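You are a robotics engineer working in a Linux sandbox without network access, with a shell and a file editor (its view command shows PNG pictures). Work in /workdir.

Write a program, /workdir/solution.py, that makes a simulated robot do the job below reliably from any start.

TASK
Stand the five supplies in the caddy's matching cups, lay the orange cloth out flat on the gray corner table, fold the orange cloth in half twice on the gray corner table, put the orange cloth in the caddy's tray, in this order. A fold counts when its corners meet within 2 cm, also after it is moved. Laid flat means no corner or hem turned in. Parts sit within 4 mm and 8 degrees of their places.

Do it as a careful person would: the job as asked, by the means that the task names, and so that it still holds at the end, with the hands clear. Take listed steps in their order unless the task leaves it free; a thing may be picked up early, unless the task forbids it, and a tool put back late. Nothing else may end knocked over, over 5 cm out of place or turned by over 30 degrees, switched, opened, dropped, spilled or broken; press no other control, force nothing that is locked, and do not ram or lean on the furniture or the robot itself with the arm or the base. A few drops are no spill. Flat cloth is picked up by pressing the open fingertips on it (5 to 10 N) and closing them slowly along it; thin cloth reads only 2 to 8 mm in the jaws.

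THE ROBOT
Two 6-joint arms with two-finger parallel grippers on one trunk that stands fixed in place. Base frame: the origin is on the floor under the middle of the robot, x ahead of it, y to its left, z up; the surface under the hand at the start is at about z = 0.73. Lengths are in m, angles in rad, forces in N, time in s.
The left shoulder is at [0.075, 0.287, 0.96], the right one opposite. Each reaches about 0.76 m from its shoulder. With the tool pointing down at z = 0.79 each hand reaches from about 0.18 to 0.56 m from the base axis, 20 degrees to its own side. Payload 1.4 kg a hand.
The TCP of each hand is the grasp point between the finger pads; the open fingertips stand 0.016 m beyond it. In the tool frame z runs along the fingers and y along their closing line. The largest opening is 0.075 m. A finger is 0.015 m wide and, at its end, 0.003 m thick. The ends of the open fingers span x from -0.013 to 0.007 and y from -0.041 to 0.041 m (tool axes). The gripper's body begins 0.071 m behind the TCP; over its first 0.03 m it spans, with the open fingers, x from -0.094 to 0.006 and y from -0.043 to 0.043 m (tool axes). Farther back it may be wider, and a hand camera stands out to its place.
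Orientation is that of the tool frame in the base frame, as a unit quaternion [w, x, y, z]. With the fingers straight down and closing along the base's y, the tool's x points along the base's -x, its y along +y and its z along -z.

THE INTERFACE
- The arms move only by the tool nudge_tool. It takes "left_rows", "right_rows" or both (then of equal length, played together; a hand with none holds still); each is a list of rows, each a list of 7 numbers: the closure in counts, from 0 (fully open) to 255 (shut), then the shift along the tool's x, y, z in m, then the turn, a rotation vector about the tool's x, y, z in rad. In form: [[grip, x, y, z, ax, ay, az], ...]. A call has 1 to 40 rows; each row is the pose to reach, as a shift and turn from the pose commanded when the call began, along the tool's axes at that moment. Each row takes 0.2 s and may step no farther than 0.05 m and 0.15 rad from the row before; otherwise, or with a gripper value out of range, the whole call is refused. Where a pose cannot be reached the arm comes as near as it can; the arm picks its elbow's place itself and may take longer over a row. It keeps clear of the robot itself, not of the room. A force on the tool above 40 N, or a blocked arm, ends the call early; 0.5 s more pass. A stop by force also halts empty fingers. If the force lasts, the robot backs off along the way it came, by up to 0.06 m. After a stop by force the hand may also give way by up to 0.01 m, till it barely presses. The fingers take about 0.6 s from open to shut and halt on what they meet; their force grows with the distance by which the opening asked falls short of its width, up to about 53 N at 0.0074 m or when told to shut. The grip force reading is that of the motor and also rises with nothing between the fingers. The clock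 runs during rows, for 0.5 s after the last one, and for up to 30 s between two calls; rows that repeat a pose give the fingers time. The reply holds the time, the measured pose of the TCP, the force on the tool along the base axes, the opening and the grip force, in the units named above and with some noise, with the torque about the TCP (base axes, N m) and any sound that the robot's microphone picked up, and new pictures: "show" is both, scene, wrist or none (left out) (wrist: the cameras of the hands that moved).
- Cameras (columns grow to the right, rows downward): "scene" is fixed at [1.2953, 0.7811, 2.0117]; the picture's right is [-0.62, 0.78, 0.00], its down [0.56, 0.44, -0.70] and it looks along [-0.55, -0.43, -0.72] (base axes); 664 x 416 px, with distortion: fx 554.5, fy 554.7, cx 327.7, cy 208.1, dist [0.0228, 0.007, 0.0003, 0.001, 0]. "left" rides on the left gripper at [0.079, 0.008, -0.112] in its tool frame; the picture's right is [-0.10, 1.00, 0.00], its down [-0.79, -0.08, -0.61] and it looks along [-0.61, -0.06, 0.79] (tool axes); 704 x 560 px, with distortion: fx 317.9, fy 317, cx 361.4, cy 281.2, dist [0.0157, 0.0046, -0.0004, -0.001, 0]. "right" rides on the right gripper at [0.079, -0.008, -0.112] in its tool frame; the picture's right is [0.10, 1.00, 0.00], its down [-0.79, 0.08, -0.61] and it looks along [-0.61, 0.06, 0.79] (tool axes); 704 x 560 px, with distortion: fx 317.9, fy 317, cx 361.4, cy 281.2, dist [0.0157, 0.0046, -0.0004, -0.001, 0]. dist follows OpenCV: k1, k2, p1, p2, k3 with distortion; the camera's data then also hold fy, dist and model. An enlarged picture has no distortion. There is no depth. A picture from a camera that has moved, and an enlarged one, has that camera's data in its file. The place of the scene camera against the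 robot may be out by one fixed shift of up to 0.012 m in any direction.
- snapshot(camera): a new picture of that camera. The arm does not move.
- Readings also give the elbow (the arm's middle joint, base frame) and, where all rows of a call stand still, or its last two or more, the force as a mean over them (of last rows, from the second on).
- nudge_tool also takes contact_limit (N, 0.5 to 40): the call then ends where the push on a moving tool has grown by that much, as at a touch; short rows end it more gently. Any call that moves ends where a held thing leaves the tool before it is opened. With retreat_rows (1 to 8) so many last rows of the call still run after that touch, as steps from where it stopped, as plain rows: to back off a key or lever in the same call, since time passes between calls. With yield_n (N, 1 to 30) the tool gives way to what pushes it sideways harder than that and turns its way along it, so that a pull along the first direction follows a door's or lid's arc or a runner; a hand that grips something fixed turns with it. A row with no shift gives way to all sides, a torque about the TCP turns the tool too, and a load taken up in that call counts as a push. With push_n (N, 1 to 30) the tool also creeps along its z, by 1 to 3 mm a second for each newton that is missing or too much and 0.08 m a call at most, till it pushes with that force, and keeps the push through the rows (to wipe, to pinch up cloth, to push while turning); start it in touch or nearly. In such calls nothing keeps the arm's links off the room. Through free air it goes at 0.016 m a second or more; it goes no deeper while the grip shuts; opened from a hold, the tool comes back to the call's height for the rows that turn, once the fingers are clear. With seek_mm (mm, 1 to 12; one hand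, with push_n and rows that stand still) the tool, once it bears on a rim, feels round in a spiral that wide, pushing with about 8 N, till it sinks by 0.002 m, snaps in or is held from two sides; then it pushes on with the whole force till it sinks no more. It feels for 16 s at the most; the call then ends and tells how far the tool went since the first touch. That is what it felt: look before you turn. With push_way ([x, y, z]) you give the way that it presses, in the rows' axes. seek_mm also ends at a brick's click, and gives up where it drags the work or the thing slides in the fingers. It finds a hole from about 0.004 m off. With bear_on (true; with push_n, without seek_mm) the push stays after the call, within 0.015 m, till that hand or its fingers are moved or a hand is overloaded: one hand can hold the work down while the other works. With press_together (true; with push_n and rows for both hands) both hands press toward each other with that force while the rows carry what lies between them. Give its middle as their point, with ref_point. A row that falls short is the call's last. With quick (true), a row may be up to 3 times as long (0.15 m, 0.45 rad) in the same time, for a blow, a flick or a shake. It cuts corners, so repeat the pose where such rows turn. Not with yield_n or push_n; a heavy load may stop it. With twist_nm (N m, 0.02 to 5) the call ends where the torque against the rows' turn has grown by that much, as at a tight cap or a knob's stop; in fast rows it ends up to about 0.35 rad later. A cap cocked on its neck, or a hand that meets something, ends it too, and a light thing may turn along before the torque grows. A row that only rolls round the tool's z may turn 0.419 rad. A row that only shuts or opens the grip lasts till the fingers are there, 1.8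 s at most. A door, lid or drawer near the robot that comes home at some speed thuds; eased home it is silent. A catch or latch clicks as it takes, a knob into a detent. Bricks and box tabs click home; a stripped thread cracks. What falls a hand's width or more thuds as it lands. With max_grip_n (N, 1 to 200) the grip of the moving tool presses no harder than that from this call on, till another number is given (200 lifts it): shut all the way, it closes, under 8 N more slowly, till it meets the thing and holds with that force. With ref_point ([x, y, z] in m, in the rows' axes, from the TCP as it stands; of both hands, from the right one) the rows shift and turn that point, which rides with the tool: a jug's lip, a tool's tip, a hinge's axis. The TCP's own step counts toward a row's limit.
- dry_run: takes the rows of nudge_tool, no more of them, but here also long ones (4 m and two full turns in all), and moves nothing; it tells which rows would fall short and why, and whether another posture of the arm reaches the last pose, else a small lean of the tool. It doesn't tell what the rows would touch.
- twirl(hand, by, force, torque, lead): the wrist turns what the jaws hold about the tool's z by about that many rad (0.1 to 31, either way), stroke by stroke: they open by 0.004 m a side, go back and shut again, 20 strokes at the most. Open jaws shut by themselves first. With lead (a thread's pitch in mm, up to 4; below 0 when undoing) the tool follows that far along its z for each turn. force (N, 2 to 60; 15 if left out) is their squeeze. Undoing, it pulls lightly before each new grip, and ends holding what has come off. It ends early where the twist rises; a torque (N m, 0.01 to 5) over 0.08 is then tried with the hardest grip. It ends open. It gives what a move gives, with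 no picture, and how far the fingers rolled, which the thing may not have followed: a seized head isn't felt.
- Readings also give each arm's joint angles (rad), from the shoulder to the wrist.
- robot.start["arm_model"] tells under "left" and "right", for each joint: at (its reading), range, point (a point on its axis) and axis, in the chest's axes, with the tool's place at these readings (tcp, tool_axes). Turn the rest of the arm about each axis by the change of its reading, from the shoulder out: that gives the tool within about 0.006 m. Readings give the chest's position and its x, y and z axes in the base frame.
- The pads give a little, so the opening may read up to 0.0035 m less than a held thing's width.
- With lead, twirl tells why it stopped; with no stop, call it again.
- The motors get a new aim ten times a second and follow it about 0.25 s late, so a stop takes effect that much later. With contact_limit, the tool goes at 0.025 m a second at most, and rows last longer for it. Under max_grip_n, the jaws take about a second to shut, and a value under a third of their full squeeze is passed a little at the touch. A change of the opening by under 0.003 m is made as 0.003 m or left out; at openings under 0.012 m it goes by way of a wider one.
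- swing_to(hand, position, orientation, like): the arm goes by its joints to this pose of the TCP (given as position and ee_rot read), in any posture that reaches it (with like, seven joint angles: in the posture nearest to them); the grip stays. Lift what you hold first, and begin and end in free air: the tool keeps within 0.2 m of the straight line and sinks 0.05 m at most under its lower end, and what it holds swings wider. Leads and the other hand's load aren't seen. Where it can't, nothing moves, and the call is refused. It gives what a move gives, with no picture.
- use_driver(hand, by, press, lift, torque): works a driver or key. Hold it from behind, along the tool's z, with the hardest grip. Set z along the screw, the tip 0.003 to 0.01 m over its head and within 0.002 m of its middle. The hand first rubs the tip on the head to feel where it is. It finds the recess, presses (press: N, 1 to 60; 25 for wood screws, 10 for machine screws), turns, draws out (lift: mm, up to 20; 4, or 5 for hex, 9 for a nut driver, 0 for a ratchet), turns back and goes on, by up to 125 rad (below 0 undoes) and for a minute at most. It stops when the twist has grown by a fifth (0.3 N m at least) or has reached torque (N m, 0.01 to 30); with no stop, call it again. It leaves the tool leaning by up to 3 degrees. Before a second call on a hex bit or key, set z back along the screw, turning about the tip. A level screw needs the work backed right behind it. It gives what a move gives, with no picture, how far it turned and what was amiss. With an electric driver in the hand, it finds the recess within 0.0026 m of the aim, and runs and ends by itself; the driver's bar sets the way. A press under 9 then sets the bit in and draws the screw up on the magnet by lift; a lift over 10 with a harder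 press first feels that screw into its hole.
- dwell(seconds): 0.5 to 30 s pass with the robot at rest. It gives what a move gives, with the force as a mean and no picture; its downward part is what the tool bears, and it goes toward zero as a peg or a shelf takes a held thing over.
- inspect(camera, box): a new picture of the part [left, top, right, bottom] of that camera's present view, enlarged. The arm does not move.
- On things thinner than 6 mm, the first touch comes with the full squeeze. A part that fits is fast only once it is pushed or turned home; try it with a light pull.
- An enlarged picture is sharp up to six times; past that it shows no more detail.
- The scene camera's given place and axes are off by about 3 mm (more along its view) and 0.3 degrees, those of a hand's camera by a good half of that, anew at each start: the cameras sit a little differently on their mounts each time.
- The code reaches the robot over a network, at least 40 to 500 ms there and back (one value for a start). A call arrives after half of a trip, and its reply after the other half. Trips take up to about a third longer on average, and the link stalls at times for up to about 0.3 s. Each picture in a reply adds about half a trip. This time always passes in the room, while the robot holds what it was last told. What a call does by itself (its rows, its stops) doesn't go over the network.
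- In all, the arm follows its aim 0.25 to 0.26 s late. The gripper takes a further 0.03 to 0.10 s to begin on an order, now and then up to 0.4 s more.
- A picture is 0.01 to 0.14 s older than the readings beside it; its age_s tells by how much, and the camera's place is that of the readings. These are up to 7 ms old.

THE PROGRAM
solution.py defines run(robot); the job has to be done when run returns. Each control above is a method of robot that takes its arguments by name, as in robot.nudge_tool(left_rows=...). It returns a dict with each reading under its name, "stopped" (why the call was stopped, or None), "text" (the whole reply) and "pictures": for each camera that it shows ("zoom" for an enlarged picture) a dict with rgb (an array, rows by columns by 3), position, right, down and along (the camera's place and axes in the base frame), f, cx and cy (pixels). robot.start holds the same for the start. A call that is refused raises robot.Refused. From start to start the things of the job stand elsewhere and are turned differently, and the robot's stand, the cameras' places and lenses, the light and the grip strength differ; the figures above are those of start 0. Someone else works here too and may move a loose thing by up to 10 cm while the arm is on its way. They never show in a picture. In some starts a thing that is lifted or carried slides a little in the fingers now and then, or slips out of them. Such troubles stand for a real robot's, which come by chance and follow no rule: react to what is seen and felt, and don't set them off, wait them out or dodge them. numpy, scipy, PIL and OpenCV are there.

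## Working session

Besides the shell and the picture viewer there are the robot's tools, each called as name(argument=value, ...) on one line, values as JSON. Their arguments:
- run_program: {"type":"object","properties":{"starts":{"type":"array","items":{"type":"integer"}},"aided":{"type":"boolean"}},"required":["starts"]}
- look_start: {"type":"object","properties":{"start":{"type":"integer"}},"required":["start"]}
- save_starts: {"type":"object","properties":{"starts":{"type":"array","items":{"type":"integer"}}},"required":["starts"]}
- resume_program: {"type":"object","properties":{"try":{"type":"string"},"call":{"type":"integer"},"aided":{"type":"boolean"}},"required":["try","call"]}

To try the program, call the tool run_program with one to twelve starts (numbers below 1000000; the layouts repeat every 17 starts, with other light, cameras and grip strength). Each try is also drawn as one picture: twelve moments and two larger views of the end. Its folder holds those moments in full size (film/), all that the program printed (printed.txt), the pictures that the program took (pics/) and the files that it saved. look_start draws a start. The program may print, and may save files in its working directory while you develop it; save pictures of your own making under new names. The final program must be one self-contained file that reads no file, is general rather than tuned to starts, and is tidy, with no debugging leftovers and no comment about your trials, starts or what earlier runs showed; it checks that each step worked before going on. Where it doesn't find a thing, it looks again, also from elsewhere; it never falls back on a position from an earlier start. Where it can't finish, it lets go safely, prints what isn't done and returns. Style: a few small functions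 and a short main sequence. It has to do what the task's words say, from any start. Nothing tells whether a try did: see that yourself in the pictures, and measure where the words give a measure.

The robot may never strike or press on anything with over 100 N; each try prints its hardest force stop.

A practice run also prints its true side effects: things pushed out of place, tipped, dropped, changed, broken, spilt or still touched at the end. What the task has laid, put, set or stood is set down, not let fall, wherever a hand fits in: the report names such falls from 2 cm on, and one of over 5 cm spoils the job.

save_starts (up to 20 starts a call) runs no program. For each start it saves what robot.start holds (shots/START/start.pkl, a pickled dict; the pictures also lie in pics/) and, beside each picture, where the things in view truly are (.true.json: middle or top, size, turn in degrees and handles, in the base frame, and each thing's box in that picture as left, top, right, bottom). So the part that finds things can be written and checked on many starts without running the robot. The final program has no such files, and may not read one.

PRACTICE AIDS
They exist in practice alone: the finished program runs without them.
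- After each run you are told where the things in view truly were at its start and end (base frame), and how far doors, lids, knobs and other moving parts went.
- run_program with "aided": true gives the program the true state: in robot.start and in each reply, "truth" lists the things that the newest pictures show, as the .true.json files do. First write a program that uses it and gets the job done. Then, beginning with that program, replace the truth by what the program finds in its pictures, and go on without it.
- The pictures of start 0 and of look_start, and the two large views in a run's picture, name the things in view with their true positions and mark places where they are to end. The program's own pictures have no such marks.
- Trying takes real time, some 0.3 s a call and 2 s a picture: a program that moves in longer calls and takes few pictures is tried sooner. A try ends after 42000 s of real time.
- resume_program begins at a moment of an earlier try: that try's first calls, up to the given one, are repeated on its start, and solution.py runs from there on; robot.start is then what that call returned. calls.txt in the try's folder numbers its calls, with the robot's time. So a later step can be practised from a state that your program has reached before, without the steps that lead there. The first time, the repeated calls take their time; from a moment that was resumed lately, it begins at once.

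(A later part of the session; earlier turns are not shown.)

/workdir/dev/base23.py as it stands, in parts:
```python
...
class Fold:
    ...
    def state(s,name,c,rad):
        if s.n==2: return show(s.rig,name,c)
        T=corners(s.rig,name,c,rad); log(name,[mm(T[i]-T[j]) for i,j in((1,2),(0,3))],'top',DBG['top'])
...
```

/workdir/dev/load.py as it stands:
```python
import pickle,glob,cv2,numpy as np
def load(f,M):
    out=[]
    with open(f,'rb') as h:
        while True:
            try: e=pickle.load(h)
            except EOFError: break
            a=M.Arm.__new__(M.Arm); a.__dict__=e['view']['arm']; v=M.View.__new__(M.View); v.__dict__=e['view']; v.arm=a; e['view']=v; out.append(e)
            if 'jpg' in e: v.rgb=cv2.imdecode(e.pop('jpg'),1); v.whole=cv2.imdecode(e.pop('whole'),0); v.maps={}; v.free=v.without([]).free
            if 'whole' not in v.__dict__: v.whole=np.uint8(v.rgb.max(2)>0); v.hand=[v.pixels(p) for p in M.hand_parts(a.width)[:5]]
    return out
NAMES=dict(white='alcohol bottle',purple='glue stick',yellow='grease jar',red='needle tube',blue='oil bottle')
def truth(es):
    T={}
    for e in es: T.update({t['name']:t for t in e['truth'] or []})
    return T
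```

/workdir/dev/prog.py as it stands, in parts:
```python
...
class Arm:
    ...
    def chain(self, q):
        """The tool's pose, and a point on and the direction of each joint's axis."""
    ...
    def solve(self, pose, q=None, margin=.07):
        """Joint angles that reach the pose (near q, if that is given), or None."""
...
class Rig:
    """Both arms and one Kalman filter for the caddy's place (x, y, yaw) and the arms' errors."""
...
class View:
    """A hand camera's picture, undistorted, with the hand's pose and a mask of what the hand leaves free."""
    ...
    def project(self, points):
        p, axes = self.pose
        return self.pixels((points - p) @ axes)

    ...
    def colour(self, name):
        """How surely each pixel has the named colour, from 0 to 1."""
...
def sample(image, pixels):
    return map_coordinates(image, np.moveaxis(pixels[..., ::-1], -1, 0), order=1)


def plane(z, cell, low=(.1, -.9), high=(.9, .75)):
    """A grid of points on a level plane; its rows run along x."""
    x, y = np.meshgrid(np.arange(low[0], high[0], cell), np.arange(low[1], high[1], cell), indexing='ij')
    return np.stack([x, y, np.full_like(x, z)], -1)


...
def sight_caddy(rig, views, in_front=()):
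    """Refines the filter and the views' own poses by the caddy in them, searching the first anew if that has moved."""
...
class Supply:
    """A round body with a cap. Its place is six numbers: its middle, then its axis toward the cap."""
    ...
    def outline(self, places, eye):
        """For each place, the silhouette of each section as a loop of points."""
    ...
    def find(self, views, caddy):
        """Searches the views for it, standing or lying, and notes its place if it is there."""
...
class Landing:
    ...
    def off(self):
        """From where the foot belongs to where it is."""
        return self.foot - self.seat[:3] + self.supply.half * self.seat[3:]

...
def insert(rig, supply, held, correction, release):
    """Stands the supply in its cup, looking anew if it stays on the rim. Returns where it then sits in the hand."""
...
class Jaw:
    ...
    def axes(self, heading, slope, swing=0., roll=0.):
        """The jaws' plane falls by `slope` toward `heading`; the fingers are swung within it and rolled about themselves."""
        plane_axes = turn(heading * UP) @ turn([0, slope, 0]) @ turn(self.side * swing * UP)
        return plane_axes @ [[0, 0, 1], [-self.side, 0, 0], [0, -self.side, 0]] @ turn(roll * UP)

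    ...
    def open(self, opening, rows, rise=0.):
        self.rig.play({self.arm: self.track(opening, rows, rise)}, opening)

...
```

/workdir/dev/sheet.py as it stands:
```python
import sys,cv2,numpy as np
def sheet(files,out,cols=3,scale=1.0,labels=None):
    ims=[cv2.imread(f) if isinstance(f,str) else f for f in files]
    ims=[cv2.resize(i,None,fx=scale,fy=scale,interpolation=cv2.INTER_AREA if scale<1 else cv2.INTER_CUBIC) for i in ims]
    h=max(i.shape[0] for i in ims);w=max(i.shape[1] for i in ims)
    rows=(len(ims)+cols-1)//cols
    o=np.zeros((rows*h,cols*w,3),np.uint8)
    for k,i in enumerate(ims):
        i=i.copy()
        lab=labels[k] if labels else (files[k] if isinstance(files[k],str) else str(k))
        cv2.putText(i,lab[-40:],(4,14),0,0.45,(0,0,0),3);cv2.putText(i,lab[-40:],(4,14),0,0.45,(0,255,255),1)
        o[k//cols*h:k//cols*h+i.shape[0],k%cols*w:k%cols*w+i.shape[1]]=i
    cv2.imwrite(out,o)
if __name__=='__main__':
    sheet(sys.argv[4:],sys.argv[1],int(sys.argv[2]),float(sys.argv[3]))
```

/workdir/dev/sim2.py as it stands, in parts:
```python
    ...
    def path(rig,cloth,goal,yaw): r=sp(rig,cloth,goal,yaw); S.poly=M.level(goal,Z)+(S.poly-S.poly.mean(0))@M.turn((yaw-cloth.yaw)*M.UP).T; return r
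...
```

save_starts(starts=[5000,5001,5002,5003,5004,5005,5006,5007,5008,5009,5010,5011,5012,5013,5014,5015,5016,5017,5018,5019])

```text
shots/5000: start.pkl, pics/000_scene.true.json, pics/000_right.true.json, pics/000_left.true.json
shots/5001: start.pkl, pics/000_scene.true.json, pics/000_right.true.json, pics/000_left.true.json
shots/5002: start.pkl, pics/000_scene.true.json, pics/000_right.true.json, pics/000_left.true.json
shots/5003: start.pkl, pics/000_scene.true.json, pics/000_right.true.json, pics/000_left.true.json
shots/5004: start.pkl, pics/000_scene.true.json, pics/000_right.true.json, pics/000_left.true.json
shots/5005: start.pkl, pics/000_scene.true.json, pics/000_right.true.json, pics/000_left.true.json
shots/5006: start.pkl, pics/000_scene.true.json, pics/000_right.true.json, pics/000_left.true.json
shots/5007: start.pkl, pics/000_scene.true.json, pics/000_right.true.json, pics/000_left.true.json
shots/5008: start.pkl, pics/000_scene.true.json, pics/000_right.true.json, pics/000_left.true.json
shots/5009: start.pkl, pics/000_scene.true.json, pics/000_right.true.json, pics/000_left.true.json
shots/5010: start.pkl, pics/000_scene.true.json, pics/000_right.true.json, pics/000_left.true.json
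shots/5011: start.pkl, pics/000_scene.true.json, pics/000_right.true.json, pics/000_left.true.json
shots/5012: start.pkl, pics/000_scene.true.json, pics/000_right.true.json, pics/000_left.true.json
shots/5013: start.pkl, pics/000_scene.true.json, pics/000_right.true.json, pics/000_left.true.json
shots/5014: start.pkl, pics/000_scene.true.json, pics/000_right.true.json, pics/000_left.true.json
shots/5015: start.pkl, pics/000_scene.true.json, pics/000_right.true.json, pics/000_left.true.json
shots/5016: start.pkl, pics/000_scene.true.json, pics/000_right.true.json, pics/000_left.true.json
shots/5017: start.pkl, pics/000_scene.true.json, pics/000_right.true.json, pics/000_left.true.json
shots/5018: start.pkl, pics/000_scene.true.json, pics/000_right.true.json, pics/000_left.true.json
shots/5019: start.pkl, pics/000_scene.true.json, pics/000_right.true.json, pics/000_left.true.json
```

```bash
cd /workdir; cat dev/ev.py; cat src/e_see.py; ls shots/5000 shots/5000/pics
```

```text
"""python dev/ev.py kinds colours [run filter]"""
import sys; sys.path.insert(0,'/workdir/dev')
import prog as M, numpy as np, pickle, cv2, time, copy
from load import NAMES
np.set_printoptions(suppress=True,precision=2,linewidth=200)
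mm=lambda v:np.round(np.array(v)*1e3).astype(int).tolist()
def arm(d): a=M.Arm.__new__(M.Arm); a.__dict__=dict(d); return a
def view(e,a=None):
    v=M.View.__new__(M.View); v.__dict__=dict(e['view']); v.arm=a or arm(e['view']['arm'])
    v.rgb=cv2.imdecode(e['jpg'],1); v.whole=cv2.imdecode(e['whole'],0); v.maps={}; v.free=v.without([]).free; return v
def rig_of(e):
    r=M.Rig.__new__(M.Rig); r.state=e['state'].copy(); r.cov=e['cov'].copy(); r.slots=dict(left=slice(3,15),right=slice(15,27)); r.supplies=M.new_supplies(); r.soft=np.zeros((0,3))
    r.left,r.right=r.arms=[arm(a) for a in e['arms']]
    for a in r.arms: a.errors=r.state[r.slots[a.side]]
    for s,d in zip(r.supplies,e['done']): s.done=bool(d)
    return r
def true_place(c,s,rig):
    """in the filter's frame, by the caddy"""
    t=c['T'][s.name]; k=c['T']['green caddy']; p=np.array(t['centre'])+M.level(rig.state[:2]-k['centre'][:2],0)
    return np.r_[p,M.way(np.radians(t['yaw']+90)) if t['tilt']>60 else M.UP]
def sup(rig,colour): return next(s for s in rig.supplies if s.colour==colour)
def cases(kind,colours='',run=''):
    return [c for c in pickle.load(open('/workdir/dev/ds.pkl','rb')) if c['kind']==kind and run in c['run'] and c.get('colour',colours or 'x')[0] in (colours or 'wpyrbx')]
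def held_of(c): a=np.radians(c['angle']); return np.r_[np.array(c['held'])*1e-3,-np.sin(a),0,-np.cos(a)]
def draw(v,s,place,r=85,label=''):
    k=300/(2*r); c=np.clip(v.project(place[None,:3])[0].astype(int),0,[703,559]); im=cv2.resize(cv2.copyMakeBorder(v.rgb,200,200,200,200,0)[c[1]+200-r:c[1]+200+r,c[0]+200-r:c[0]+200+r],(300,300),interpolation=cv2.INTER_CUBIC)
    for p in v.project(s.outline(place[None],v.eye)).reshape(-1,2): cv2.circle(im,tuple(((p-c+r+.5)*k-.5).round().astype(int)),1,(255,0,255),-1)
    cv2.putText(im,label,(3,14),0,.5,(255,255,0)); return im
def sheet(tiles,n):
    while len(tiles)%n: tiles.append(tiles[0]*0)
    cv2.imwrite('/workdir/dev/s1.png',np.vstack([np.hstack(tiles[i:i+n]) for i in range(0,len(tiles),n)])[...,::-1])
def takes(colours,run=''):
    rng=np.random.default_rng(0); out={}
    for c in cases('take',colours,run):
        rig=rig_of(c['es'][0]); s=sup(rig,c['colour']); v=view(c['es'][0],rig.right); P=true_place(c,s,rig)
        if M.norm(v.eye-P[:3])>.3 or M.norm((v.pose[0]-P[:3])[:2])>.12 or not M.sample(v.free,v.project(P[None,:3]))[0] or 15<c['T'][s.name]['tilt']<60: continue
        p,m=s.checked([v],P+np.r_[rng.normal(0,.003,2),0,0,0,0]); away=P+np.r_[.06*M.way(rng.uniform(0,6.3)),0,0,0]; _,m0=s.checked([v],away)
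        e=p[:3]-P[:3]; out.setdefault(s.colour,[]).append((round(m[0],2),round(m0[0],2),mm(M.norm(e)),int(np.degrees(np.arccos(np.clip(p[3:]@P[3:],-1,1)))),c['run'][3:]+':%d'%c['t']))
    for k,o in out.items(): print(k,len(o),'low',[(float(x[0]),x[4]) for x in sorted(o)[:4]],'neg',sorted(float(x[1]) for x in o)[-4:],'err',[x[2:] for x in o if x[2]>7 or x[3]>10])
def regards(colours,run=''):
    out={}
    for c in cases('regard',colours,run):
        if c['held'] is None: continue
        rig=rig_of(c['es'][1]); s=sup(rig,c['colour'])
        if c['T'][s.name]['tilt']>45: continue
        vs=dict(left=view(c['es'][0],rig.left),right=view(c['es'][1],rig.right)); rig.look=lambda a:vs[a.side]
        held,cor=M.regard(rig,s,held_of(c)); place=M.in_room(M.twisted(rig.right.pose,cor),held)
        k=c['T']['green caddy']; C=(M.level(k['centre'],M.TABLE),M.turn(np.radians(k['yaw'])*M.UP)); e=place[:3]-s.in_cup(rig.caddy)[:3]-(c['T'][s.name]['centre']-s.in_cup(C)[:3])
        out.setdefault(s.colour,[]).append((*mm(e),int(round(np.degrees(np.arccos(place[5]))-c['T'][s.name]['tilt'])),c['run'][3:]+':%d'%c['t']))
    for k,o in out.items(): E=np.array([x[:4] for x in o]); print(k,len(o),'mean',E.mean(0),'sd',E.std(0),[x for x in o if max(map(abs,x[:4]))>3])
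def surveys(colours,run=''):
    for c in cases('survey','',run):
        rig=rig_of(c['es'][-1]); vs=[view(e) for e in c['es'][:4]]; row=[]
        for col in c['want']:
            if col[0] not in colours: continue
            s=sup(rig,col); P=true_place(c,s,rig)
            if P[1]>-.3 and c['t']>100: continue
            s.find(vs,rig.caddy); e=None if s.place is None else (mm(M.norm(s.place[:3]-P[:3])),int(np.degrees(np.arccos(np.clip(s.place[3:]@P[3:],-1,1)))))
            row.append(col[0]+('' if e and e[0]<12 and e[1]<12 else str(e)))
        if row: print(c['run'],int(c['t']),len(c['es']),*row,end=' | ',flush=True)
if __name__=='__main__':
    for k in sys.argv[1]:
        t=time.time(); dict(t=takes,r=regards,s=surveys)[k](*sys.argv[2:]); print('(%.0fs)'%(time.time()-t))


# ---------------------------------------------------------------- seeing the cloth

SIDE, CLOTH_CELL = .302, .002


def orange_at(view, points):
    """Whether the view shows cloth at the points; it looks paler the more aslant it is seen."""
    return sample(view.colour('orange'), view.project(points)) > .1 + .45 * unit(view.eye - points)[..., 2]


def depth_in(mask):
    return cv2.distanceTransform(np.uint8(mask), cv2.DIST_L2, 5) * CLOTH_CELL


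class Outline:
    """The cloth as the views show it from above. Its corners go round from the near right one to the near left one."""

    def __init__(self, views, z=TABLE + .002):
        grid = plane(z, CLOTH_CELL, (.1, -.5), (.9, .8))
        steepness = np.array([unit(view.eye - grid)[..., 2] ** 3 for view in views])  # seen aslant, wood looks orange too
        seen = np.array([sample(view.free, view.project(grid)) for view in views])
        orange = (steepness * (2 * np.array([orange_at(view, grid) for view in views]) - 1. * seen)).sum(0) > 0
        orange = depth_in(depth_in(~orange) < .009) > .009  # closes the holes that sheen leaves
        labels = cv2.connectedComponents(np.uint8(depth_in(orange) > .016))[1]
        sizes = np.bincount(labels.ravel(), steepness.max(0).ravel(), 2)[1:] * CLOTH_CELL ** 2
        mask = orange & (depth_in(labels != 1 + sizes.argmax()) < .028)
        self.points, self.area, self.found = grid[mask], mask.sum() * CLOTH_CELL ** 2, sizes.max() > .001
        self.whole = self.found and seen.any(0)[depth_in(~mask) < .005].all()
        if self.found:
            middle, _, angle = cv2.minAreaRect(np.float32(self.points[:, :2]))
            self.middle, self.yaw = level(middle, z), np.radians((angle + 45) % 90 - 45)
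            self.corners = np.array([self.points[np.argmax(self.points @ way(self.yaw + k * np.pi / 4))] for k in (-3, -1, 1, 3)])
            self.ahead = unit(np.array([-1, 1, 1, -1]) @ self.corners)
            self.size = np.ptp(self.points @ turn(self.yaw * UP), axis=0)[:2]
            depth = depth_in(mask)
            self.inner = grid[depth > min(.042, .7 * depth.max())]

    def folded(self, times):
        """Whether it has the shape of the flat cloth folded in half so many times."""
        size = SIDE / np.array([1 + (times > 0), 1 + (times > 1)])
        return (abs(np.sort(self.size) - size) < .033).all() and self.area > .84 * size.prod()


def see_cloth(rig, point):
    """Looks down at the cloth with the left hand, from more places if need be, till all its outline has been seen."""
    arm, views = rig.left, []
    arm.opening = 0
    for swing, shift in (-.9, 0), (.3, 0), (-.6, -.15), (0, .1), (-1.2, 0), (0, -.3):
        aim = level(point, TABLE) + [0, shift, 0]
        heading = heading_of(aim - arm.shoulder)
        if visit(rig, arm, (look_at(aim, heading + swing * less, tilt, distance, .42)
                            for distance in (.45, .4) for less in (1, .6) for tilt in (.1, .3, -.1, .5, .7))):
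            views.append(rig.look(arm))
            cloth = Outline(views)
            if cloth.whole:
                rig.cloth = cloth
                return cloth
            if cloth.found:
                point = cloth.points.mean(0) - [0, shift, 0]
    raise Failed('the cloth was not found')


def corner_in(view, near, outward):
    """The cloth's corner that points `outward` near the given point, as this view shows it; or None."""
    grid = level(near, 0) + plane(TABLE + .003, .001, (-.05, -.05), (.05, .05))
    points = grid[cv2.morphologyEx(np.uint8(orange_at(view, grid)), cv2.MORPH_OPEN, np.ones((3, 3))) > 0]
    if len(points) < 100:
        return None
    corner = points[np.argsort(points @ outward)[-4:]].mean(0)
    clear = sample(view.free, view.project(corner + .002 * unit(outward))[None])[0] and abs(corner - near)[:2].max() < .047
    return corner if clear else None


def skew_at(view, corner):
    """How far the cloth's far edge, which runs to the right from this corner, is turned to the left."""
    steps = np.arange(.01, .11, .01)
    lines = corner - steps[:, None, None] * way(np.pi / 2) + np.arange(.055, -.025, -.001)[:, None] * way(0)
    return np.clip(-np.polyfit(steps, .001 * orange_at(view, lines).argmax(1), 1)[0], -.05, .35)


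def hem_ends(view, ends, out):
    """The ends of the hem that faces `out`, found near the given ones; or None."""
    along = unit(ends[1] - ends[0])
    ends = [corner_in(view, end, out + sign * along) for end, sign in zip(ends, (-1, 1))]
    return None if any(end is None for end in ends) else np.array(ends)


def hem_middle(view, ends, out):
    """The middle of that hem, which may be bowed."""
    ends = hem_ends(view, ends, out)
    if ends is None:
        raise Failed('the cloth has moved')
    along = unit(ends[1] - ends[0])
    out, offsets = unit(out - (out @ along) * along), np.r_[-.045:-.024:.005, .025:.046:.005]
    lines = ends.mean(0) + offsets[:, None, None] * along + np.arange(-.03, .03, .001)[:, None] * out
    return ends.mean(0) + (.001 * np.median(orange_at(view, lines).sum(1)) - .03) * out


def gap_before(view, tip, ahead, side):
    """How far a folded edge lies ahead of a fingertip on the table, seen on this side of it."""
    lines = tip + side * np.arange(.005, .03, .005)[:, None, None] * np.cross(ahead, UP) + np.arange(0, .06, .001)[:, None] * ahead
    cloth = np.median(sample(view.colour('any'), view.project(lines)), 0) > .4
    if cloth[0] or not cloth.any():
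        raise Failed('the cloth has moved')
    return .001 * cloth.argmax()
shots/5000:
pics
start.pkl

shots/5000/pics:
000_left.json
000_left.png
000_left.true.json
000_right.json
000_right.png
000_right.true.json
000_scene.json
000_scene.png
000_scene.true.json
```

save_starts(starts=[5020,5021,5022,5023,5024,5025,5026,5027,5028,5029,5030,5031,5032,5033,5034,5035,5036,5037,5038,5039])

```text
shots/5020: start.pkl, pics/000_scene.true.json, pics/000_right.true.json, pics/000_left.true.json
shots/5021: start.pkl, pics/000_scene.true.json, pics/000_right.true.json, pics/000_left.true.json
shots/5022: start.pkl, pics/000_scene.true.json, pics/000_right.true.json, pics/000_left.true.json
shots/5023: start.pkl, pics/000_scene.true.json, pics/000_right.true.json, pics/000_left.true.json
shots/5024: start.pkl, pics/000_scene.true.json, pics/000_right.true.json, pics/000_left.true.json
shots/5025: start.pkl, pics/000_scene.true.json, pics/000_right.true.json, pics/000_left.true.json
shots/5026: start.pkl, pics/000_scene.true.json, pics/000_right.true.json, pics/000_left.true.json
shots/5027: start.pkl, pics/000_scene.true.json, pics/000_right.true.json, pics/000_left.true.json
shots/5028: start.pkl, pics/000_scene.true.json, pics/000_right.true.json, pics/000_left.true.json
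shots/5029: start.pkl, pics/000_scene.true.json, pics/000_right.true.json, pics/000_left.true.json
shots/5030: start.pkl, pics/000_scene.true.json, pics/000_right.true.json, pics/000_left.true.json
shots/5031: start.pkl, pics/000_scene.true.json, pics/000_right.true.json, pics/000_left.true.json
shots/5032: start.pkl, pics/000_scene.true.json, pics/000_right.true.json, pics/000_left.true.json
shots/5033: start.pkl, pics/000_scene.true.json, pics/000_right.true.json, pics/000_left.true.json
shots/5034: start.pkl, pics/000_scene.true.json, pics/000_right.true.json, pics/000_left.true.json
shots/5035: start.pkl, pics/000_scene.true.json, pics/000_right.true.json, pics/000_left.true.json
shots/5036: start.pkl, pics/000_scene.true.json, pics/000_right.true.json, pics/000_left.true.json
shots/5037: start.pkl, pics/000_scene.true.json, pics/000_right.true.json, pics/000_left.true.json
shots/5038: start.pkl, pics/000_scene.true.json, pics/000_right.true.json, pics/000_left.true.json
shots/5039: start.pkl, pics/000_scene.true.json, pics/000_right.true.json, pics/000_left.true.json
```

save_starts(starts=[5040,5041,5042,5043,5044,5045,5046,5047,5048,5049,5050,5051,5052,5053,5054,5055,5056,5057,5058,5059])

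```text
shots/5040: start.pkl, pics/000_scene.true.json, pics/000_right.true.json, pics/000_left.true.json
shots/5041: start.pkl, pics/000_scene.true.json, pics/000_right.true.json, pics/000_left.true.json
shots/5042: start.pkl, pics/000_scene.true.json, pics/000_right.true.json, pics/000_left.true.json
shots/5043: start.pkl, pics/000_scene.true.json, pics/000_right.true.json, pics/000_left.true.json
shots/5044: start.pkl, pics/000_scene.true.json, pics/000_right.true.json, pics/000_left.true.json
shots/5045: start.pkl, pics/000_scene.true.json, pics/000_right.true.json, pics/000_left.true.json
shots/5046: start.pkl, pics/000_scene.true.json, pics/000_right.true.json, pics/000_left.true.json
shots/5047: start.pkl, pics/000_scene.true.json, pics/000_right.true.json, pics/000_left.true.json
shots/5048: start.pkl, pics/000_scene.true.json, pics/000_right.true.json, pics/000_left.true.json
shots/5049: start.pkl, pics/000_scene.true.json, pics/000_right.true.json, pics/000_left.true.json
shots/5050: start.pkl, pics/000_scene.true.json, pics/000_right.true.json, pics/000_left.true.json
shots/5051: start.pkl, pics/000_scene.true.json, pics/000_right.true.json, pics/000_left.true.json
shots/5052: start.pkl, pics/000_scene.true.json, pics/000_right.true.json, pics/000_left.true.json
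shots/5053: start.pkl, pics/000_scene.true.json, pics/000_right.true.json, pics/000_left.true.json
shots/5054: start.pkl, pics/000_scene.true.json, pics/000_right.true.json, pics/000_left.true.json
shots/5055: start.pkl, pics/000_scene.true.json, pics/000_right.true.json, pics/000_left.true.json
shots/5056: start.pkl, pics/000_scene.true.json, pics/000_right.true.json, pics/000_left.true.json
shots/5057: start.pkl, pics/000_scene.true.json, pics/000_right.true.json, pics/000_left.true.json
shots/5058: start.pkl, pics/000_scene.true.json, pics/000_right.true.json, pics/000_left.true.json
shots/5059: start.pkl, pics/000_scene.true.json, pics/000_right.true.json, pics/000_left.true.json
```

```bash
cd /workdir; python - <<'E'
import cv2,numpy as np,glob
ds=sorted(glob.glob('shots/50??'))[:36]
t=[]
for d in ds:
    for s in ('left','right'):
        im=cv2.resize(cv2.imread(f'{d}/pics/000_{s}.png'),(132,105),interpolation=cv2.INTER_AREA); cv2.putText(im,d[-2:]+s[0],(2,12),0,.4,(0,255,255)); t.append(im)
cv2.imwrite('dev/s1.png',np.vstack([np.hstack(t[i:i+12]) for i in range(0,72,12)]))
E
cat dev/dbg.py | head -80; cat dev/ds.py | head -40; ls -la dev/ds.pkl
```

```text
# ---- dev helpers
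import os,pickle,time
np.set_printoptions(suppress=True,precision=3,linewidth=200)
START=int(os.getcwd().split('start')[-1]) if 'start' in os.getcwd() else 0
DBG=dict(n=0)
def tr(r,name): return next((t for t in r.get('truth',[]) if t['name']==name),None)
def zoom(rig,c,rad,name):
    robot=rig.robot
    if 's' not in DBG: DBG['s']=robot.start['pictures']['scene'] if 'scene' in robot.start.get('pictures',{}) else robot.snapshot(camera='scene')['pictures']['scene']
    p=DBG['s']; d=np.array(c)-p['position']; z=d@p['along']; u=np.array([p['f']*(d@p['right'])/z+p['cx'],p['f']*(d@p['down'])/z+p['cy']]); w=rad*p['f']/z
    H,W=p['rgb'].shape[:2]; u=np.clip(u,[w*1.3,w*.82],[W-1-w*1.3,H-1-w*.82])
    r=robot.inspect(camera='scene',box=[int(b) for b in(u[0]-w*1.3,u[1]-w*.82,u[0]+w*1.3,u[1]+w*.82)])
    DBG['n']+=1; cv2.imwrite('z%02d_%s.jpg'%(DBG['n'],name),r['pictures']['zoom']['rgb'][...,::-1]); return r
def keep(view,name):
    DBG['n']+=1; cv2.imwrite('z%02d_%s.jpg'%(DBG['n'],name),view.rgb[...,::-1])
def gaps(r):
    t=tr(r,'orange cloth')
    if not t: return None
    C=np.array(t['own_corners']); return [int(1e3*norm(C[i]-C[j])) for i,j in((0,1),(2,3),(1,2),(0,3),(0,2),(1,3))]
_call=Rig.play
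def _logged(self,tracks,opening=None,**k):
    r=_call(self,tracks,opening,**k); k.update({a.side+'_rows':t for a,t in tracks.items()}); DBG['c']=DBG.get('c',0)+1; DBG['r']=r
    opts={a:(len(b) if a.endswith('rows') else np.round(b,2).tolist() if isinstance(b,list) else b) for a,b in k.items()}
    extra={a:b for a,b in r.items() if not a.startswith(('left','right','chest','stopped in')) and a not in('t','text','truth','pictures','stopped')}
    with open('trace.txt','a') as f:
        print(DBG['c'],r['t'],opts,*[f"| {a.side[0]} {a.pose[0]} q{a.q.round(2)} w{a.width} F{r[a.side+'_wrist_force']}" for a in self.arms if a.side+'_rows' in k],[l for l in r['text'].split('\n') if not l.startswith(('left_','right_','chest','t:','truth')) and 'png' not in l and 'joints allow' not in l and l] or '',file=f)
    #with open('texts.txt','a') as f: print(DBG['c'],[l for l in r['text'].split('\n') if not l.startswith(('left_','right_','chest','t:','truth'))],'\n',file=f)
    if r['t']>DBG.get('cap',400): raise TimeUp()
    return r
class TimeUp(Exception): pass
Rig.play=_logged
def dump(view,tag,**k):
    d={a:b for a,b in view.__dict__.items() if a not in('maps','free','whole','rgb','arm')}
    with open('views.pkl','ab') as f: pickle.dump(dict(tag=tag,t=DBG['r']['t'],view=d|dict(arm=view.arm.__dict__),jpg=cv2.imencode('.jpg',view.rgb,[cv2.IMWRITE_JPEG_QUALITY,95])[1],whole=cv2.imencode('.png',view.whole)[1],truth=DBG['r'].get('truth'),**k),f)
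NAMES=dict(white='alcohol bottle',purple='glue stick',yellow='grease jar',red='needle tube',blue='oil bottle')
mm=lambda v:np.round(np.array(v)*1e3).astype(int).tolist()
m1=lambda v:np.round(np.array(v)*1e3,1).tolist()
def log(*a):
    with open('log.txt','a') as f: print('%.0f'%DBG['r']['t'],*[str(x).replace(', ',',') for x in a],file=f)
def wrap(name,show,owner=None):
    f=getattr(owner,name) if owner else globals()[name]
    def g(*a,**k):
        r=f(*a,**k); log(name,show(r,*a,**k)); return r
    setattr(owner,name,g) if owner else globals().__setitem__(name,g)
_look=Rig.look
def _l(self,arm):
    v=_look(self,arm); DBG['v']=v; DBG.setdefault('T',{}).update({t['name']:t for t in DBG['r'].get('truth') or []})
    dump(v,'look',state=self.state.copy(),cov=self.cov.copy(),done=[s.done for s in self.supplies],arms=[dict(a.__dict__) for a in self.arms]); return v
Rig.look=_l
_allows=Rig.allows
def _a(self,paths):
    rows={arm.side+'_rows':arm.rows(arm.readings_for(poses)) for arm,poses in paths.items()}
    try: t=self.robot.dry_run(**rows)['text']
    except self.robot.Refused as e: t='fall short refused '+str(e)
    if 'fall short' in t:
        with open('dry.txt','a') as f: print(DBG['r']['t'],[(a.side,len(p),p[-1][0]) for a,p in paths.items()],t[:130].replace('\n',' '),file=f)
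    return 'fall short' not in t
Rig.allows=_a
"""builds dev/ds.pkl: survey, take and regard cases with truth"""
import sys; sys.path.insert(0,'/workdir/dev')
import prog as M, numpy as np, re, pickle, glob, cv2, ast
from load import NAMES
def raw(f):
    out=[]
    with open(f,'rb') as h:
        while True:
            try: out.append(pickle.load(h))
            except EOFError: return out
cases=[]
for d in sorted(sum([glob.glob(p) for p in sys.argv[2:]],[])):
    try: es=raw(d+'/views.pkl'); L=open(d+'/log.txt').read().split('\n')
    except Exception as e: L=[]
    es=[e for e in es if e['tag']=='look' and 'jpg' in e and 'arms' in e]
    if not es: continue
    T={}
    for e in es: T.update({t['name']:t for t in e['truth'] or []}); e['T']=dict(T)
    before=lambda t:max(j for j,e in enumerate(es) if e['t']<=t+.6); last=0; held=None
    for l in L:
        w=l.split()
        if len(w)<3: continue
        t=float(w[0])
        if w[1]=='survey':
            i=before(t); j=i
            while j>0 and es[j-1]['t']>last+.6 and es[j-1]['view']['arm']['side']=='right' and i-j<11: j-=1
            if last==0: j=[k for k,e in enumerate(es) if e['view']['arm']['side']=='right'][4]
            cases.append(dict(kind='survey',run=d[5:],t=t,es=es[j:i+1],T=es[i]['T'],want=re.findall(r"'(\w+)'",l)))
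        if w[1]=='take':
            i=before(t); c=re.findall(r"'(\w+)'",l)[0]; m=re.search(r'\[.*\]',l); held=m and ast.literal_eval(m.group())
            cases.append(dict(kind='take',run=d[5:],t=t,es=[es[i]],T=es[i]['T'],colour=c,ok=bool(m)))
        if w[1]=='regard':
            i=before(t); cases.append(dict(kind='regard',run=d[5:],t=t,es=es[i-1:i+1],T=es[i]['T'],colour=w[2],held=held,angle=float(w[4])))
        last=t
pickle.dump(cases,open(sys.argv[1],'wb'))
import collections; print(collections.Counter(c['kind'] for c in cases),collections.Counter(c['run'] for c in cases))
-rw-r--r-- 1 agent agent 77384991 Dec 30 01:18 dev/ds.pkl
```

View /workdir/dev/s1.png

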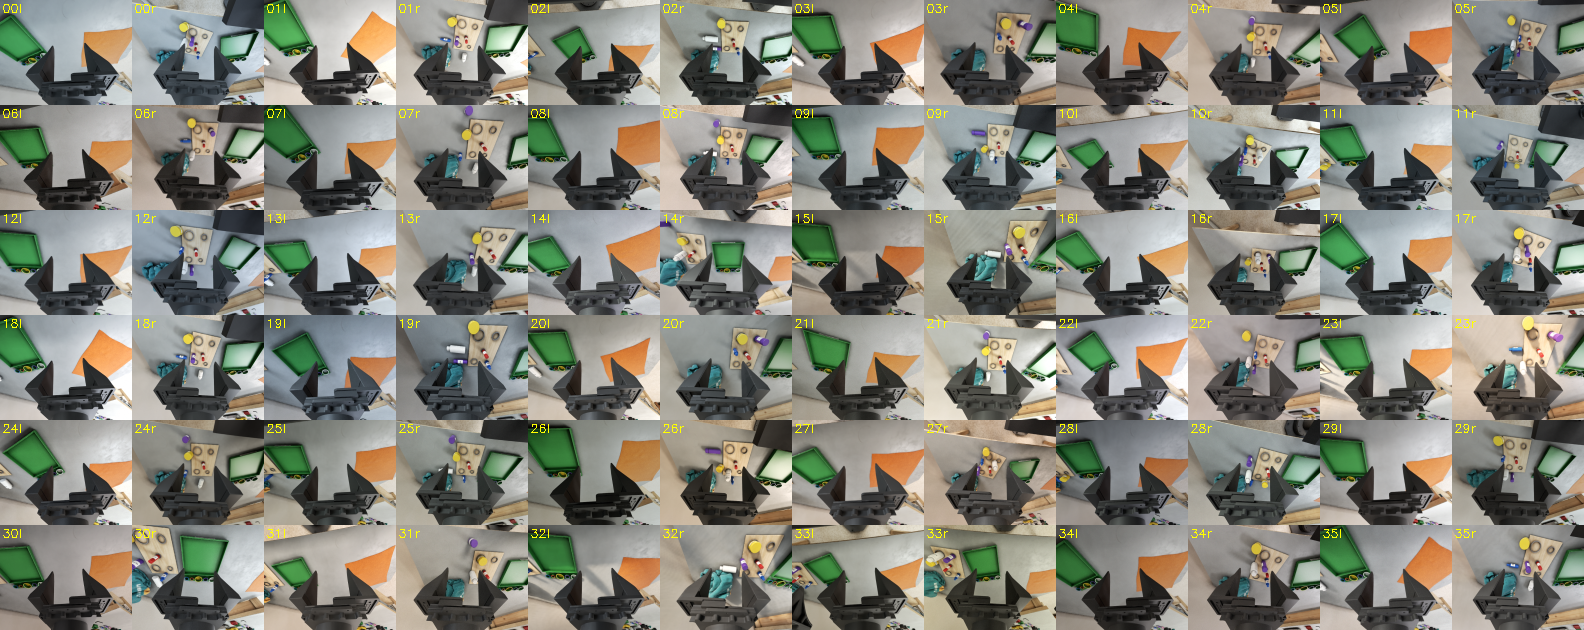

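```bash
cd /workdir; cat > dev/w2.py <<'E'
import sys,glob,cv2,numpy as np,json,pickle
sys.path.insert(0,'dev'); import prog as M
np.set_printoptions(suppress=True,precision=2,linewidth=200)
class R: pass
def start_views(d):
    st=pickle.load(open(d+'/start.pkl','rb')); r=R(); r.start=st; rig=M.Rig(r)
    return rig,{a.side:M.View(a,st['pictures'][a.side]) for a in rig.arms}
def neutral(v):
    g=M.plane(M.TABLE,.01,(.2,-.7),(.6,.4)).reshape(-1,3); px=v.project(g); ok=M.sample(v.free,px)>0
    c=np.stack([M.sample(np.float32(v.rgb[...,k]),px[ok]) for k in range(3)],1)
    s=1-c.min(1)/(c.max(1)+1e-6); c=c[(s<.3)&(c.max(1)>70)]
    return np.median(c/c[:,1:2],0),np.median(c[:,1]),len(c)
def hue(im,box,lo,hi,smin):
    l,t,r,b=map(int,box); im=cv2.GaussianBlur(im,(0,0),.7)[max(t,0):b,max(l,0):r]
    if im.size==0: return np.nan,np.nan
    h,s,v=cv2.split(cv2.cvtColor(np.float32(im)/255,cv2.COLOR_RGB2HSV)); h=(h-lo)%360+lo
    m=(h<hi)&(s>smin)&(v>.2); m=cv2.erode(np.uint8(m),np.ones((3,3)))>0
    return (np.median(h[m]),np.median(s[m])) if m.sum()>25 else (np.nan,np.nan)
W={'glue stick':(240,325,.25),'oil bottle':(200,240,.4),'needle tube':(-20,15,.45),'grease jar':(40,70,.5),'green caddy':(90,160,.3),'teal t-shirt':(160,205,.3),'orange cloth':(10,42,.4)}
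if __name__=='__main__':
    rows=[]
    for d in sorted(glob.glob('shots/*'),key=lambda d:int(d[6:])):
        rig,vs=start_views(d); st=rig.robot.start
        for side,v in vs.items():
            n,b,c=neutral(v); T=json.load(open(f'{d}/pics/000_{side}.true.json')); T=T if isinstance(T,list) else T.get('things',T)
            raw=np.float32(st['pictures'][side]['rgb']); row=[int(d[6:]),side=='right',n[0],n[2],b]
            for name,w in W.items():
                t=next((t for t in T if t['name']==name),None)
                row+=[*hue(raw,t['box'],*w),*hue(raw/np.float32(n),t['box'],*w)] if t else [np.nan]*4
            rows.append(row)
    A=np.array(rows,float); np.save('dev/w2.npy',A)
    for sd in 0,1: print('cast',np.percentile(A[A[:,1]==sd,2:5],[0,5,50,95,100],0).T)
    for i,name in enumerate(W):
        B=A[:,5+4*i:9+4*i]; B=B[~np.isnan(B).any(1)]; print(name,len(B),'raw',np.percentile(B[:,0],[0,5,50,95,100]).round(),'bal',np.percentile(B[:,2],[0,5,50,95,100]).round(),'sat',np.percentile(B[:,1],[0,50,100]),np.percentile(B[:,3],[0,50,100]))
E
head -c 500 shots/5000/pics/000_right.true.json; echo; python dev/w2.py
```

```text
{"time_s": 0.0, "things": [{"name": "green caddy", "centre": [0.367, -0.24, 0.742], "size": [0.214, 0.27, 0.024], "yaw": -72.0, "tilt": 0, "foot_top_z": [0.73, 0.754], "box": [470, 164, 679, 335]}, {"name": "alcohol bottle", "centre": [0.32, -0.617, 0.783], "size": [0.036, 0.036, 0.095], "yaw": 25.0, "tilt": 0, "foot_top_z": [0.736, 0.831], "box": [257, 203, 300, 260]}, {"name": "glue stick", "centre": [0.296, -0.568, 0.778], "size": [0.025, 0.025, 0.085], "yaw": 34.0, "tilt": 0, "foot_top_z": [Traceback (most recent call last):
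  File "/workdir/dev/w2.py", line 29, in <module>
    row+=[*hue(raw,t['box'],*w),*hue(raw/np.float32(n),t['box'],*w)] if t else [np.nan]*4
                   ~^^^^^^^
KeyError: 'box'
```

```bash
cd /workdir; sed -i "s/if t\['name'\]==name),None)/if t['name']==name and 'box' in t),None)/" dev/w2.py; time python dev/w2.py
```

```text
cast [[  0.87   0.94   0.99   1.03   1.06]
 [  0.93   0.95   1.     1.05   1.09]
 [124.96 132.94 165.28 195.55 253.62]]
cast [[  0.91   0.93   1.     1.05   1.07]
 [  0.89   0.93   0.98   1.03   1.07]
 [129.45 139.76 164.09 200.13 211.37]]
glue stick 78 raw [255. 256. 264. 274. 290.] bal [259. 261. 264. 269. 277.] sat [0.45 0.57 0.64] [0.47 0.58 0.64]
oil bottle 91 raw [208. 217. 221. 222. 223.] bal [210. 219. 221. 222. 223.] sat [0.62 0.76 0.85] [0.66 0.76 0.84]
needle tube 78 raw [-0.  1.  3.  5.  7.] bal [1. 1. 2. 4. 5.] sat [0.65 0.76 0.85] [0.63 0.76 0.85]
grease jar 82 raw [45. 48. 52. 55. 58.] bal [47. 48. 51. 54. 57.] sat [0.52 0.7  0.81] [0.55 0.7  0.81]
green caddy 154 raw [106. 116. 126. 135. 146.] bal [119. 123. 126. 130. 134.] sat [0.35 0.56 0.69] [0.35 0.56 0.69]
teal t-shirt 80 raw [173. 177. 185. 191. 194.] bal [181. 184. 187. 190. 192.] sat [0.41 0.55 0.63] [0.44 0.55 0.59]
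orange cloth 99 raw [21. 23. 27. 31. 40.] bal [19. 22. 26. 30. 40.] sat [0.41 0.6  0.72] [0.41 0.6  0.73]
real	0m11.523s
user	0m11.176s
sys	0m1.620s
```

```bash
cd /workdir; cat > dev/rp.py <<'E'
"""views of a plain run, rebuilt from its pictures"""
import sys,glob,cv2,numpy as np,json,pickle,copy,os,importlib
sys.path.insert(0,'/workdir/dev'); M=importlib.import_module(os.environ.get('PROG','prog'))
np.set_printoptions(suppress=True,precision=2,linewidth=200)
mm=lambda v:np.round(np.array(v)*1e3).astype(int).tolist()
class R: pass
class Replay:
    def __init__(self,run):
        self.d=f'/workdir/runs/{run}/pics'; n=int(run.split('start')[1])
        f=f'/workdir/shots/{n}/start.pkl'; st=pickle.load(open(f if os.path.exists(f) else f'/workdir/shots/{n%17}/start.pkl','rb')); r=R(); r.start=st; self.rig=M.Rig(r)
        self.mount={a.side:M.View(a,st['pictures'][a.side]).mount for a in self.rig.arms}
        self.off={a.side:(a.reading[0]-a.chain(a.q)[0][0]) for a in self.rig.arms}
        self.pics=[(int(os.path.basename(f)[:3]),os.path.basename(f)[4:-4]) for f in sorted(glob.glob(self.d+'/*t.png')) if os.path.basename(f)[:3]!='000']
    def view(self,n,width=0):
        side=dict(self.pics)[n]; a=getattr(self.rig,side); p=json.load(open(f'{self.d}/{n:03d}_{side}.json')); p['rgb']=cv2.imread(f'{self.d}/{n:03d}_{side}.png')[...,::-1].copy()
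        p['position']=np.array(p['position']); m=self.mount[side]; axes=M.Rotation.from_matrix(np.transpose([p[k] for k in('right','down','along')])@m[1].T).as_matrix()
        a.reading=p['position']-axes@m[0],axes; q=a.solve((a.reading[0]-self.off[side],axes),margin=-.3); a.q=a.q if q is None else q; a.width=width
        return M.View(a,p)
    def calibrate(self):
        ok=[]
        for side in 'left','right':
            for n in [n for n,s in self.pics if s==side][:4]: ok.append(M.sight_caddy(self.rig,[self.view(n,.075)]))
        return ok
def draw(v,s,place,r=60,label='',size=240):
    k=size/(2*r); c=np.clip(v.project(place[None,:3])[0].astype(int),0,[703,559]); im=cv2.resize(cv2.copyMakeBorder(v.rgb,200,200,200,200,0)[c[1]+200-r:c[1]+200+r,c[0]+200-r:c[0]+200+r],(size,size),interpolation=cv2.INTER_CUBIC)
    for p in v.project(s.outline(place[None],v.eye)).reshape(-1,2): cv2.circle(im,tuple(((p-c+r+.5)*k-.5).round().astype(int)),1,(255,0,255),-1)
    cv2.putText(im,label,(3,14),0,.45,(255,255,0)); return im
def sheet(tiles,n):
    while len(tiles)%n: tiles.append(tiles[0]*0)
    cv2.imwrite('/workdir/dev/s1.png',np.vstack([np.hstack(tiles[i:i+n]) for i in range(0,len(tiles),n)])[...,::-1])
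fit=M.Supply.fit; LOG=[]
def f(self,*a,**k): r=fit(self,*a,**k); LOG.append(r); return r
M.Supply.fit=f
def finds(P,ns,colours):
    vs=[P.view(n) for n in ns]
    for s in P.rig.supplies:
        if s.colour[0] in colours:
            LOG.clear(); s.place=None; s.find(vs,P.rig.caddy); p,m=max(LOG[:2],key=lambda f:f[1].sum()); print('  ',ns[0],s.colour,s.place is not None,mm(p[:3]),p[3:],m)
    return vs
E
cp dev/prog.py dev/base46.py
cat > dev/w3.py <<'E'
from rp import *
for run,sets in ('046_start663',[([41,45,49,53],'wpyrb'),([459,462,465,468,471,474],'wp'),([514,517,520,523],'w')]),('046_start656',[([41,45,49,53],'wpyrb')]):
    P=Replay(run); print(run,P.calibrate(),P.rig.state[:3])
    for ns,c in sets: finds(P,ns,c)
E
cd dev; python - <<'E'
from rp import *
for n in 0,17-17+1,5000,5001,5017:
    st=pickle.load(open(f'../shots/{n}/start.pkl','rb')); r=R(); r.start=st; rig=M.Rig(r); m=M.View(rig.right,st['pictures']['right']).mount; print(n,mm(m[0]),m[1].ravel(),st['chest position'],st['pictures']['right']['f'])
E
time python w3.py
```

```text
0 [78, -8, -112] [ 0.1  -0.79 -0.61  1.    0.08  0.06  0.   -0.61  0.79] [-0.0001, -0.0002, 0.9601] 317.9
1 [79, -7, -113] [ 0.1  -0.79 -0.61  1.    0.08  0.06 -0.   -0.61  0.79] [0.0, -0.0001, 0.9599] 317.9
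5000 [79, -7, -112] [ 0.1  -0.79 -0.61  1.    0.08  0.06  0.   -0.61  0.79] [0.0001, -0.0001, 0.9601] 317.9
5001 [79, -9, -113] [ 0.1  -0.79 -0.61  0.99  0.08  0.06  0.   -0.61  0.79] [0.0002, -0.0001, 0.9599] 317.9
5017 [79, -7, -113] [ 0.1  -0.79 -0.61  1.    0.08  0.06  0.   -0.61  0.79] [0.0001, 0.0001, 0.96] 317.9
046_start663 [True, True, True, True, True, True, True, True] [ 0.38 -0.14 -1.71]
   41 blue True [429, -343, 773] [-0.09 -0.08  0.99] [-0.14  0.59  0.    0.62]
   41 yellow True [290, -434, 764] [-0.03  0.17  0.99] [0.73 0.53 0.54 0.61]
   41 red True [358, -391, 782] [0.06 0.03 1.  ] [0.64 0.54 0.85 1.02]
   41 white True [421, -539, 758] [-0.16  0.98  0.16] [0.66 0.45 0.63 0.61]
   41 purple False [363, -463, 784] [-0.02  0.01  1.  ] [ 0.19  0.1  -0.06 -0.04]
   459 white False [476, -252, 753] [ 0.65  0.76 -0.05] [0.   0.53 0.   0.52 0.   0.15]
   459 purple False [362, -461, 786] [-0.01  0.01  1.  ] [0.17 0.12 0.12 0.08 0.04 0.06]
   514 white False [316, -114, 758] [-0.35  0.92 -0.17] [0.   0.71 0.   0.3 ]
046_start656 [True, True, True, True, True, True, True, True] [ 0.38 -0.23 -1.65]
   41 blue True [454, -476, 763] [0.03 0.03 1.  ] [1.   0.76 0.79 0.07]
   41 yellow True [282, -540, 762] [-0.03  0.01  1.  ] [ 0.45 -0.13  0.65  0.65]
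   41 red True [326, -459, 776] [0.02 0.02 1.  ] [0.8  1.07 1.01 0.91]
   41 white True [398, -612, 756] [-0.08  0.95  0.29] [0.7  0.69 0.67 0.69]
   41 purple False [187, -559, 771] [-0.01 -0.    1.  ] [0.51 0.   0.42 0.03]
real	0m47.409s
user	0m47.443s
sys	0m0.738s
```

```bash
cd /workdir; python dev/sheet.py dev/s1.png 4 .5 runs/046_start663/pics/{450,459,462,465,468,471,474,498,501,509,514,517}_right.png
```

```text
(no output)
```

View /workdir/dev/s1.png

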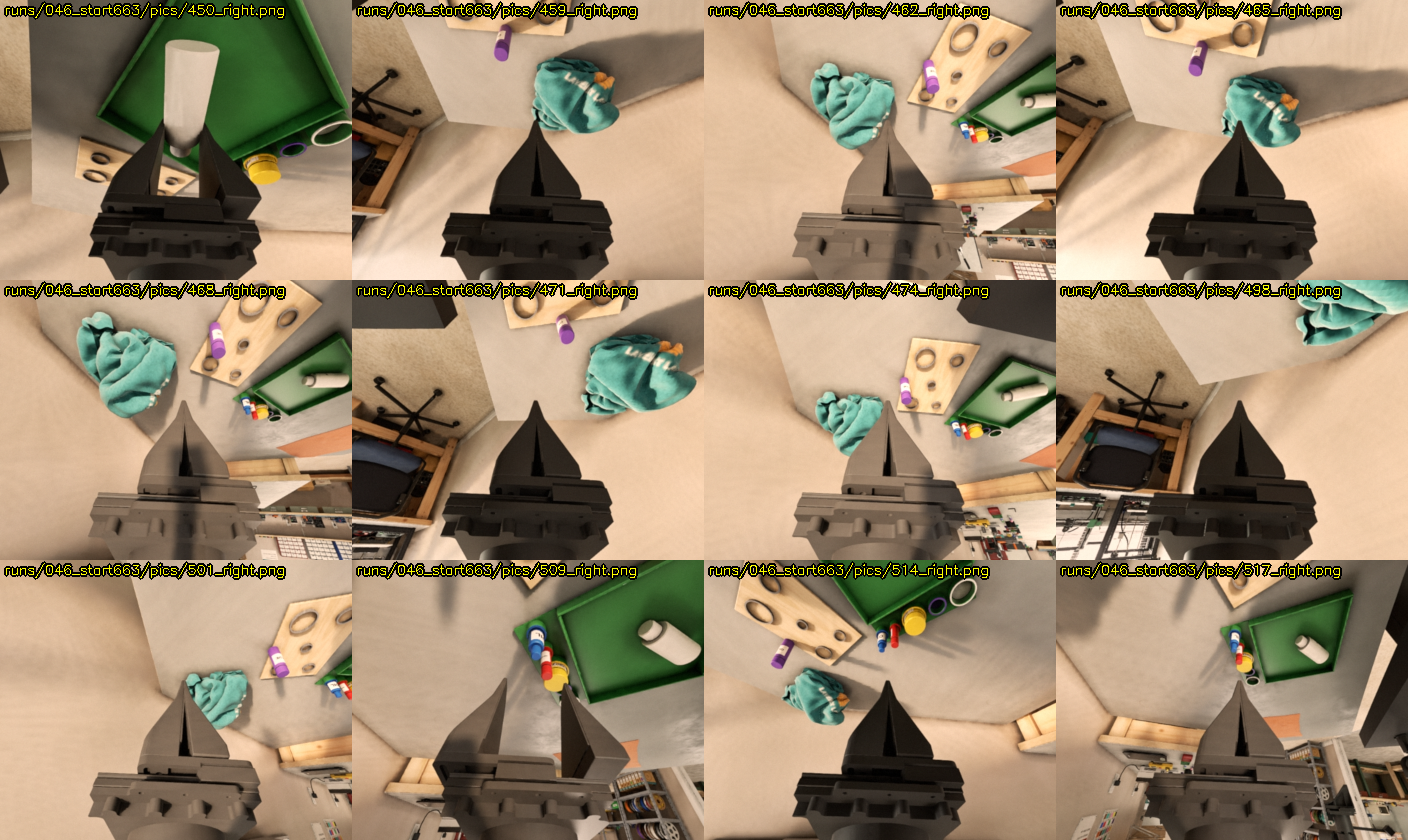

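```bash
cd /workdir/dev; cat > w4.py <<'E'
from rp import *
def neutral(v):
    g=M.plane(M.TABLE,.01,(.2,-.7),(.6,.4)).reshape(-1,3); px=v.project(g); ok=M.sample(v.free,px)>0
    c=np.stack([M.sample(np.float32(v.rgb[...,k]),px[ok]) for k in range(3)],1)
    s=1-c.min(1)/(c.max(1)+1e-6); c=c[(s<.3)&(c.max(1)>70)]
    return np.median(c/c[:,1:2],0)
def ph(v,n):
    h,s,val=cv2.split(cv2.cvtColor(np.float32(cv2.GaussianBlur(v.rgb,(0,0),.7)/255/n),cv2.COLOR_RGB2HSV)); m=cv2.erode(np.uint8((h>240)&(h<330)&(s>.3)&(val>.3)),np.ones((3,3)))>0
    return np.median(h[m]) if m.sum()>80 else np.nan
for n in 663,656,653,662,655:
    P=Replay('046_start%d'%n); P.pics.append((0,'right')); n0=neutral(P.view(0,.075)); rows=[]
    for k in [k for k,s in P.pics if s=='right'][:30]:
        v=P.view(k); t=neutral(v); rows.append([t[0],t[2],ph(v,1),ph(v,n0),ph(v,t)])
    print(n,'start',n0,'calib',np.median(np.array(rows)[:4,:2],0)); print(np.nanpercentile(rows,[0,10,50,90,100],0).T)
E
python w4.py 2>&1 | grep -v Warn
```

```text
663 start [1.14 1.   0.86] calib [1.11 0.87]
[[  1.1    1.11   1.12   1.14   1.14]
 [  0.85   0.86   0.86   0.87   0.87]
 [295.2  295.32 298.18 306.64 307.1 ]
 [256.06 256.84 272.49 274.21 274.57]
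 [255.65 256.11 273.12 276.55 277.53]]
656 start [1.04 1.   0.91] calib [1.03 0.95]
[[  1.02   1.02   1.07   1.08   1.08]
 [  0.9    0.9    0.91   0.95   0.95]
 [281.85 282.03 285.12 290.68 298.4 ]
 [264.02 265.96 273.15 277.21 281.08]
 [260.8  262.27 270.36 277.02 278.31]]
653 start [1.07 1.   0.9 ] calib [1.08 0.91]
[[  1.06   1.07   1.07   1.08   1.08]
 [  0.89   0.9    0.91   0.92   0.92]
 [271.32 273.65 275.   278.39 278.77]
 [261.44 261.61 263.6  267.54 267.76]
 [261.   261.26 264.29 267.64 267.99]]
662 start [0.95 1.   1.08] calib [0.96 1.09]
[[  0.94   0.95   0.96   0.97   0.97]
 [  1.03   1.06   1.08   1.1    1.11]
 [254.53 255.67 256.24 257.16 257.6 ]
 [259.72 260.92 261.5  262.93 263.13]
 [258.76 260.52 261.1  262.14 262.2 ]]
655 start [1.04 1.   0.95] calib [1.03 0.97]
[[  1.03   1.03   1.04   1.06   1.06]
 [  0.94   0.95   0.96   0.97   0.97]
 [267.43 268.21 269.21 271.1  271.95]
 [261.08 261.64 263.26 265.2  265.7 ]
 [261.73 262.24 263.69 265.54 265.93]]
```

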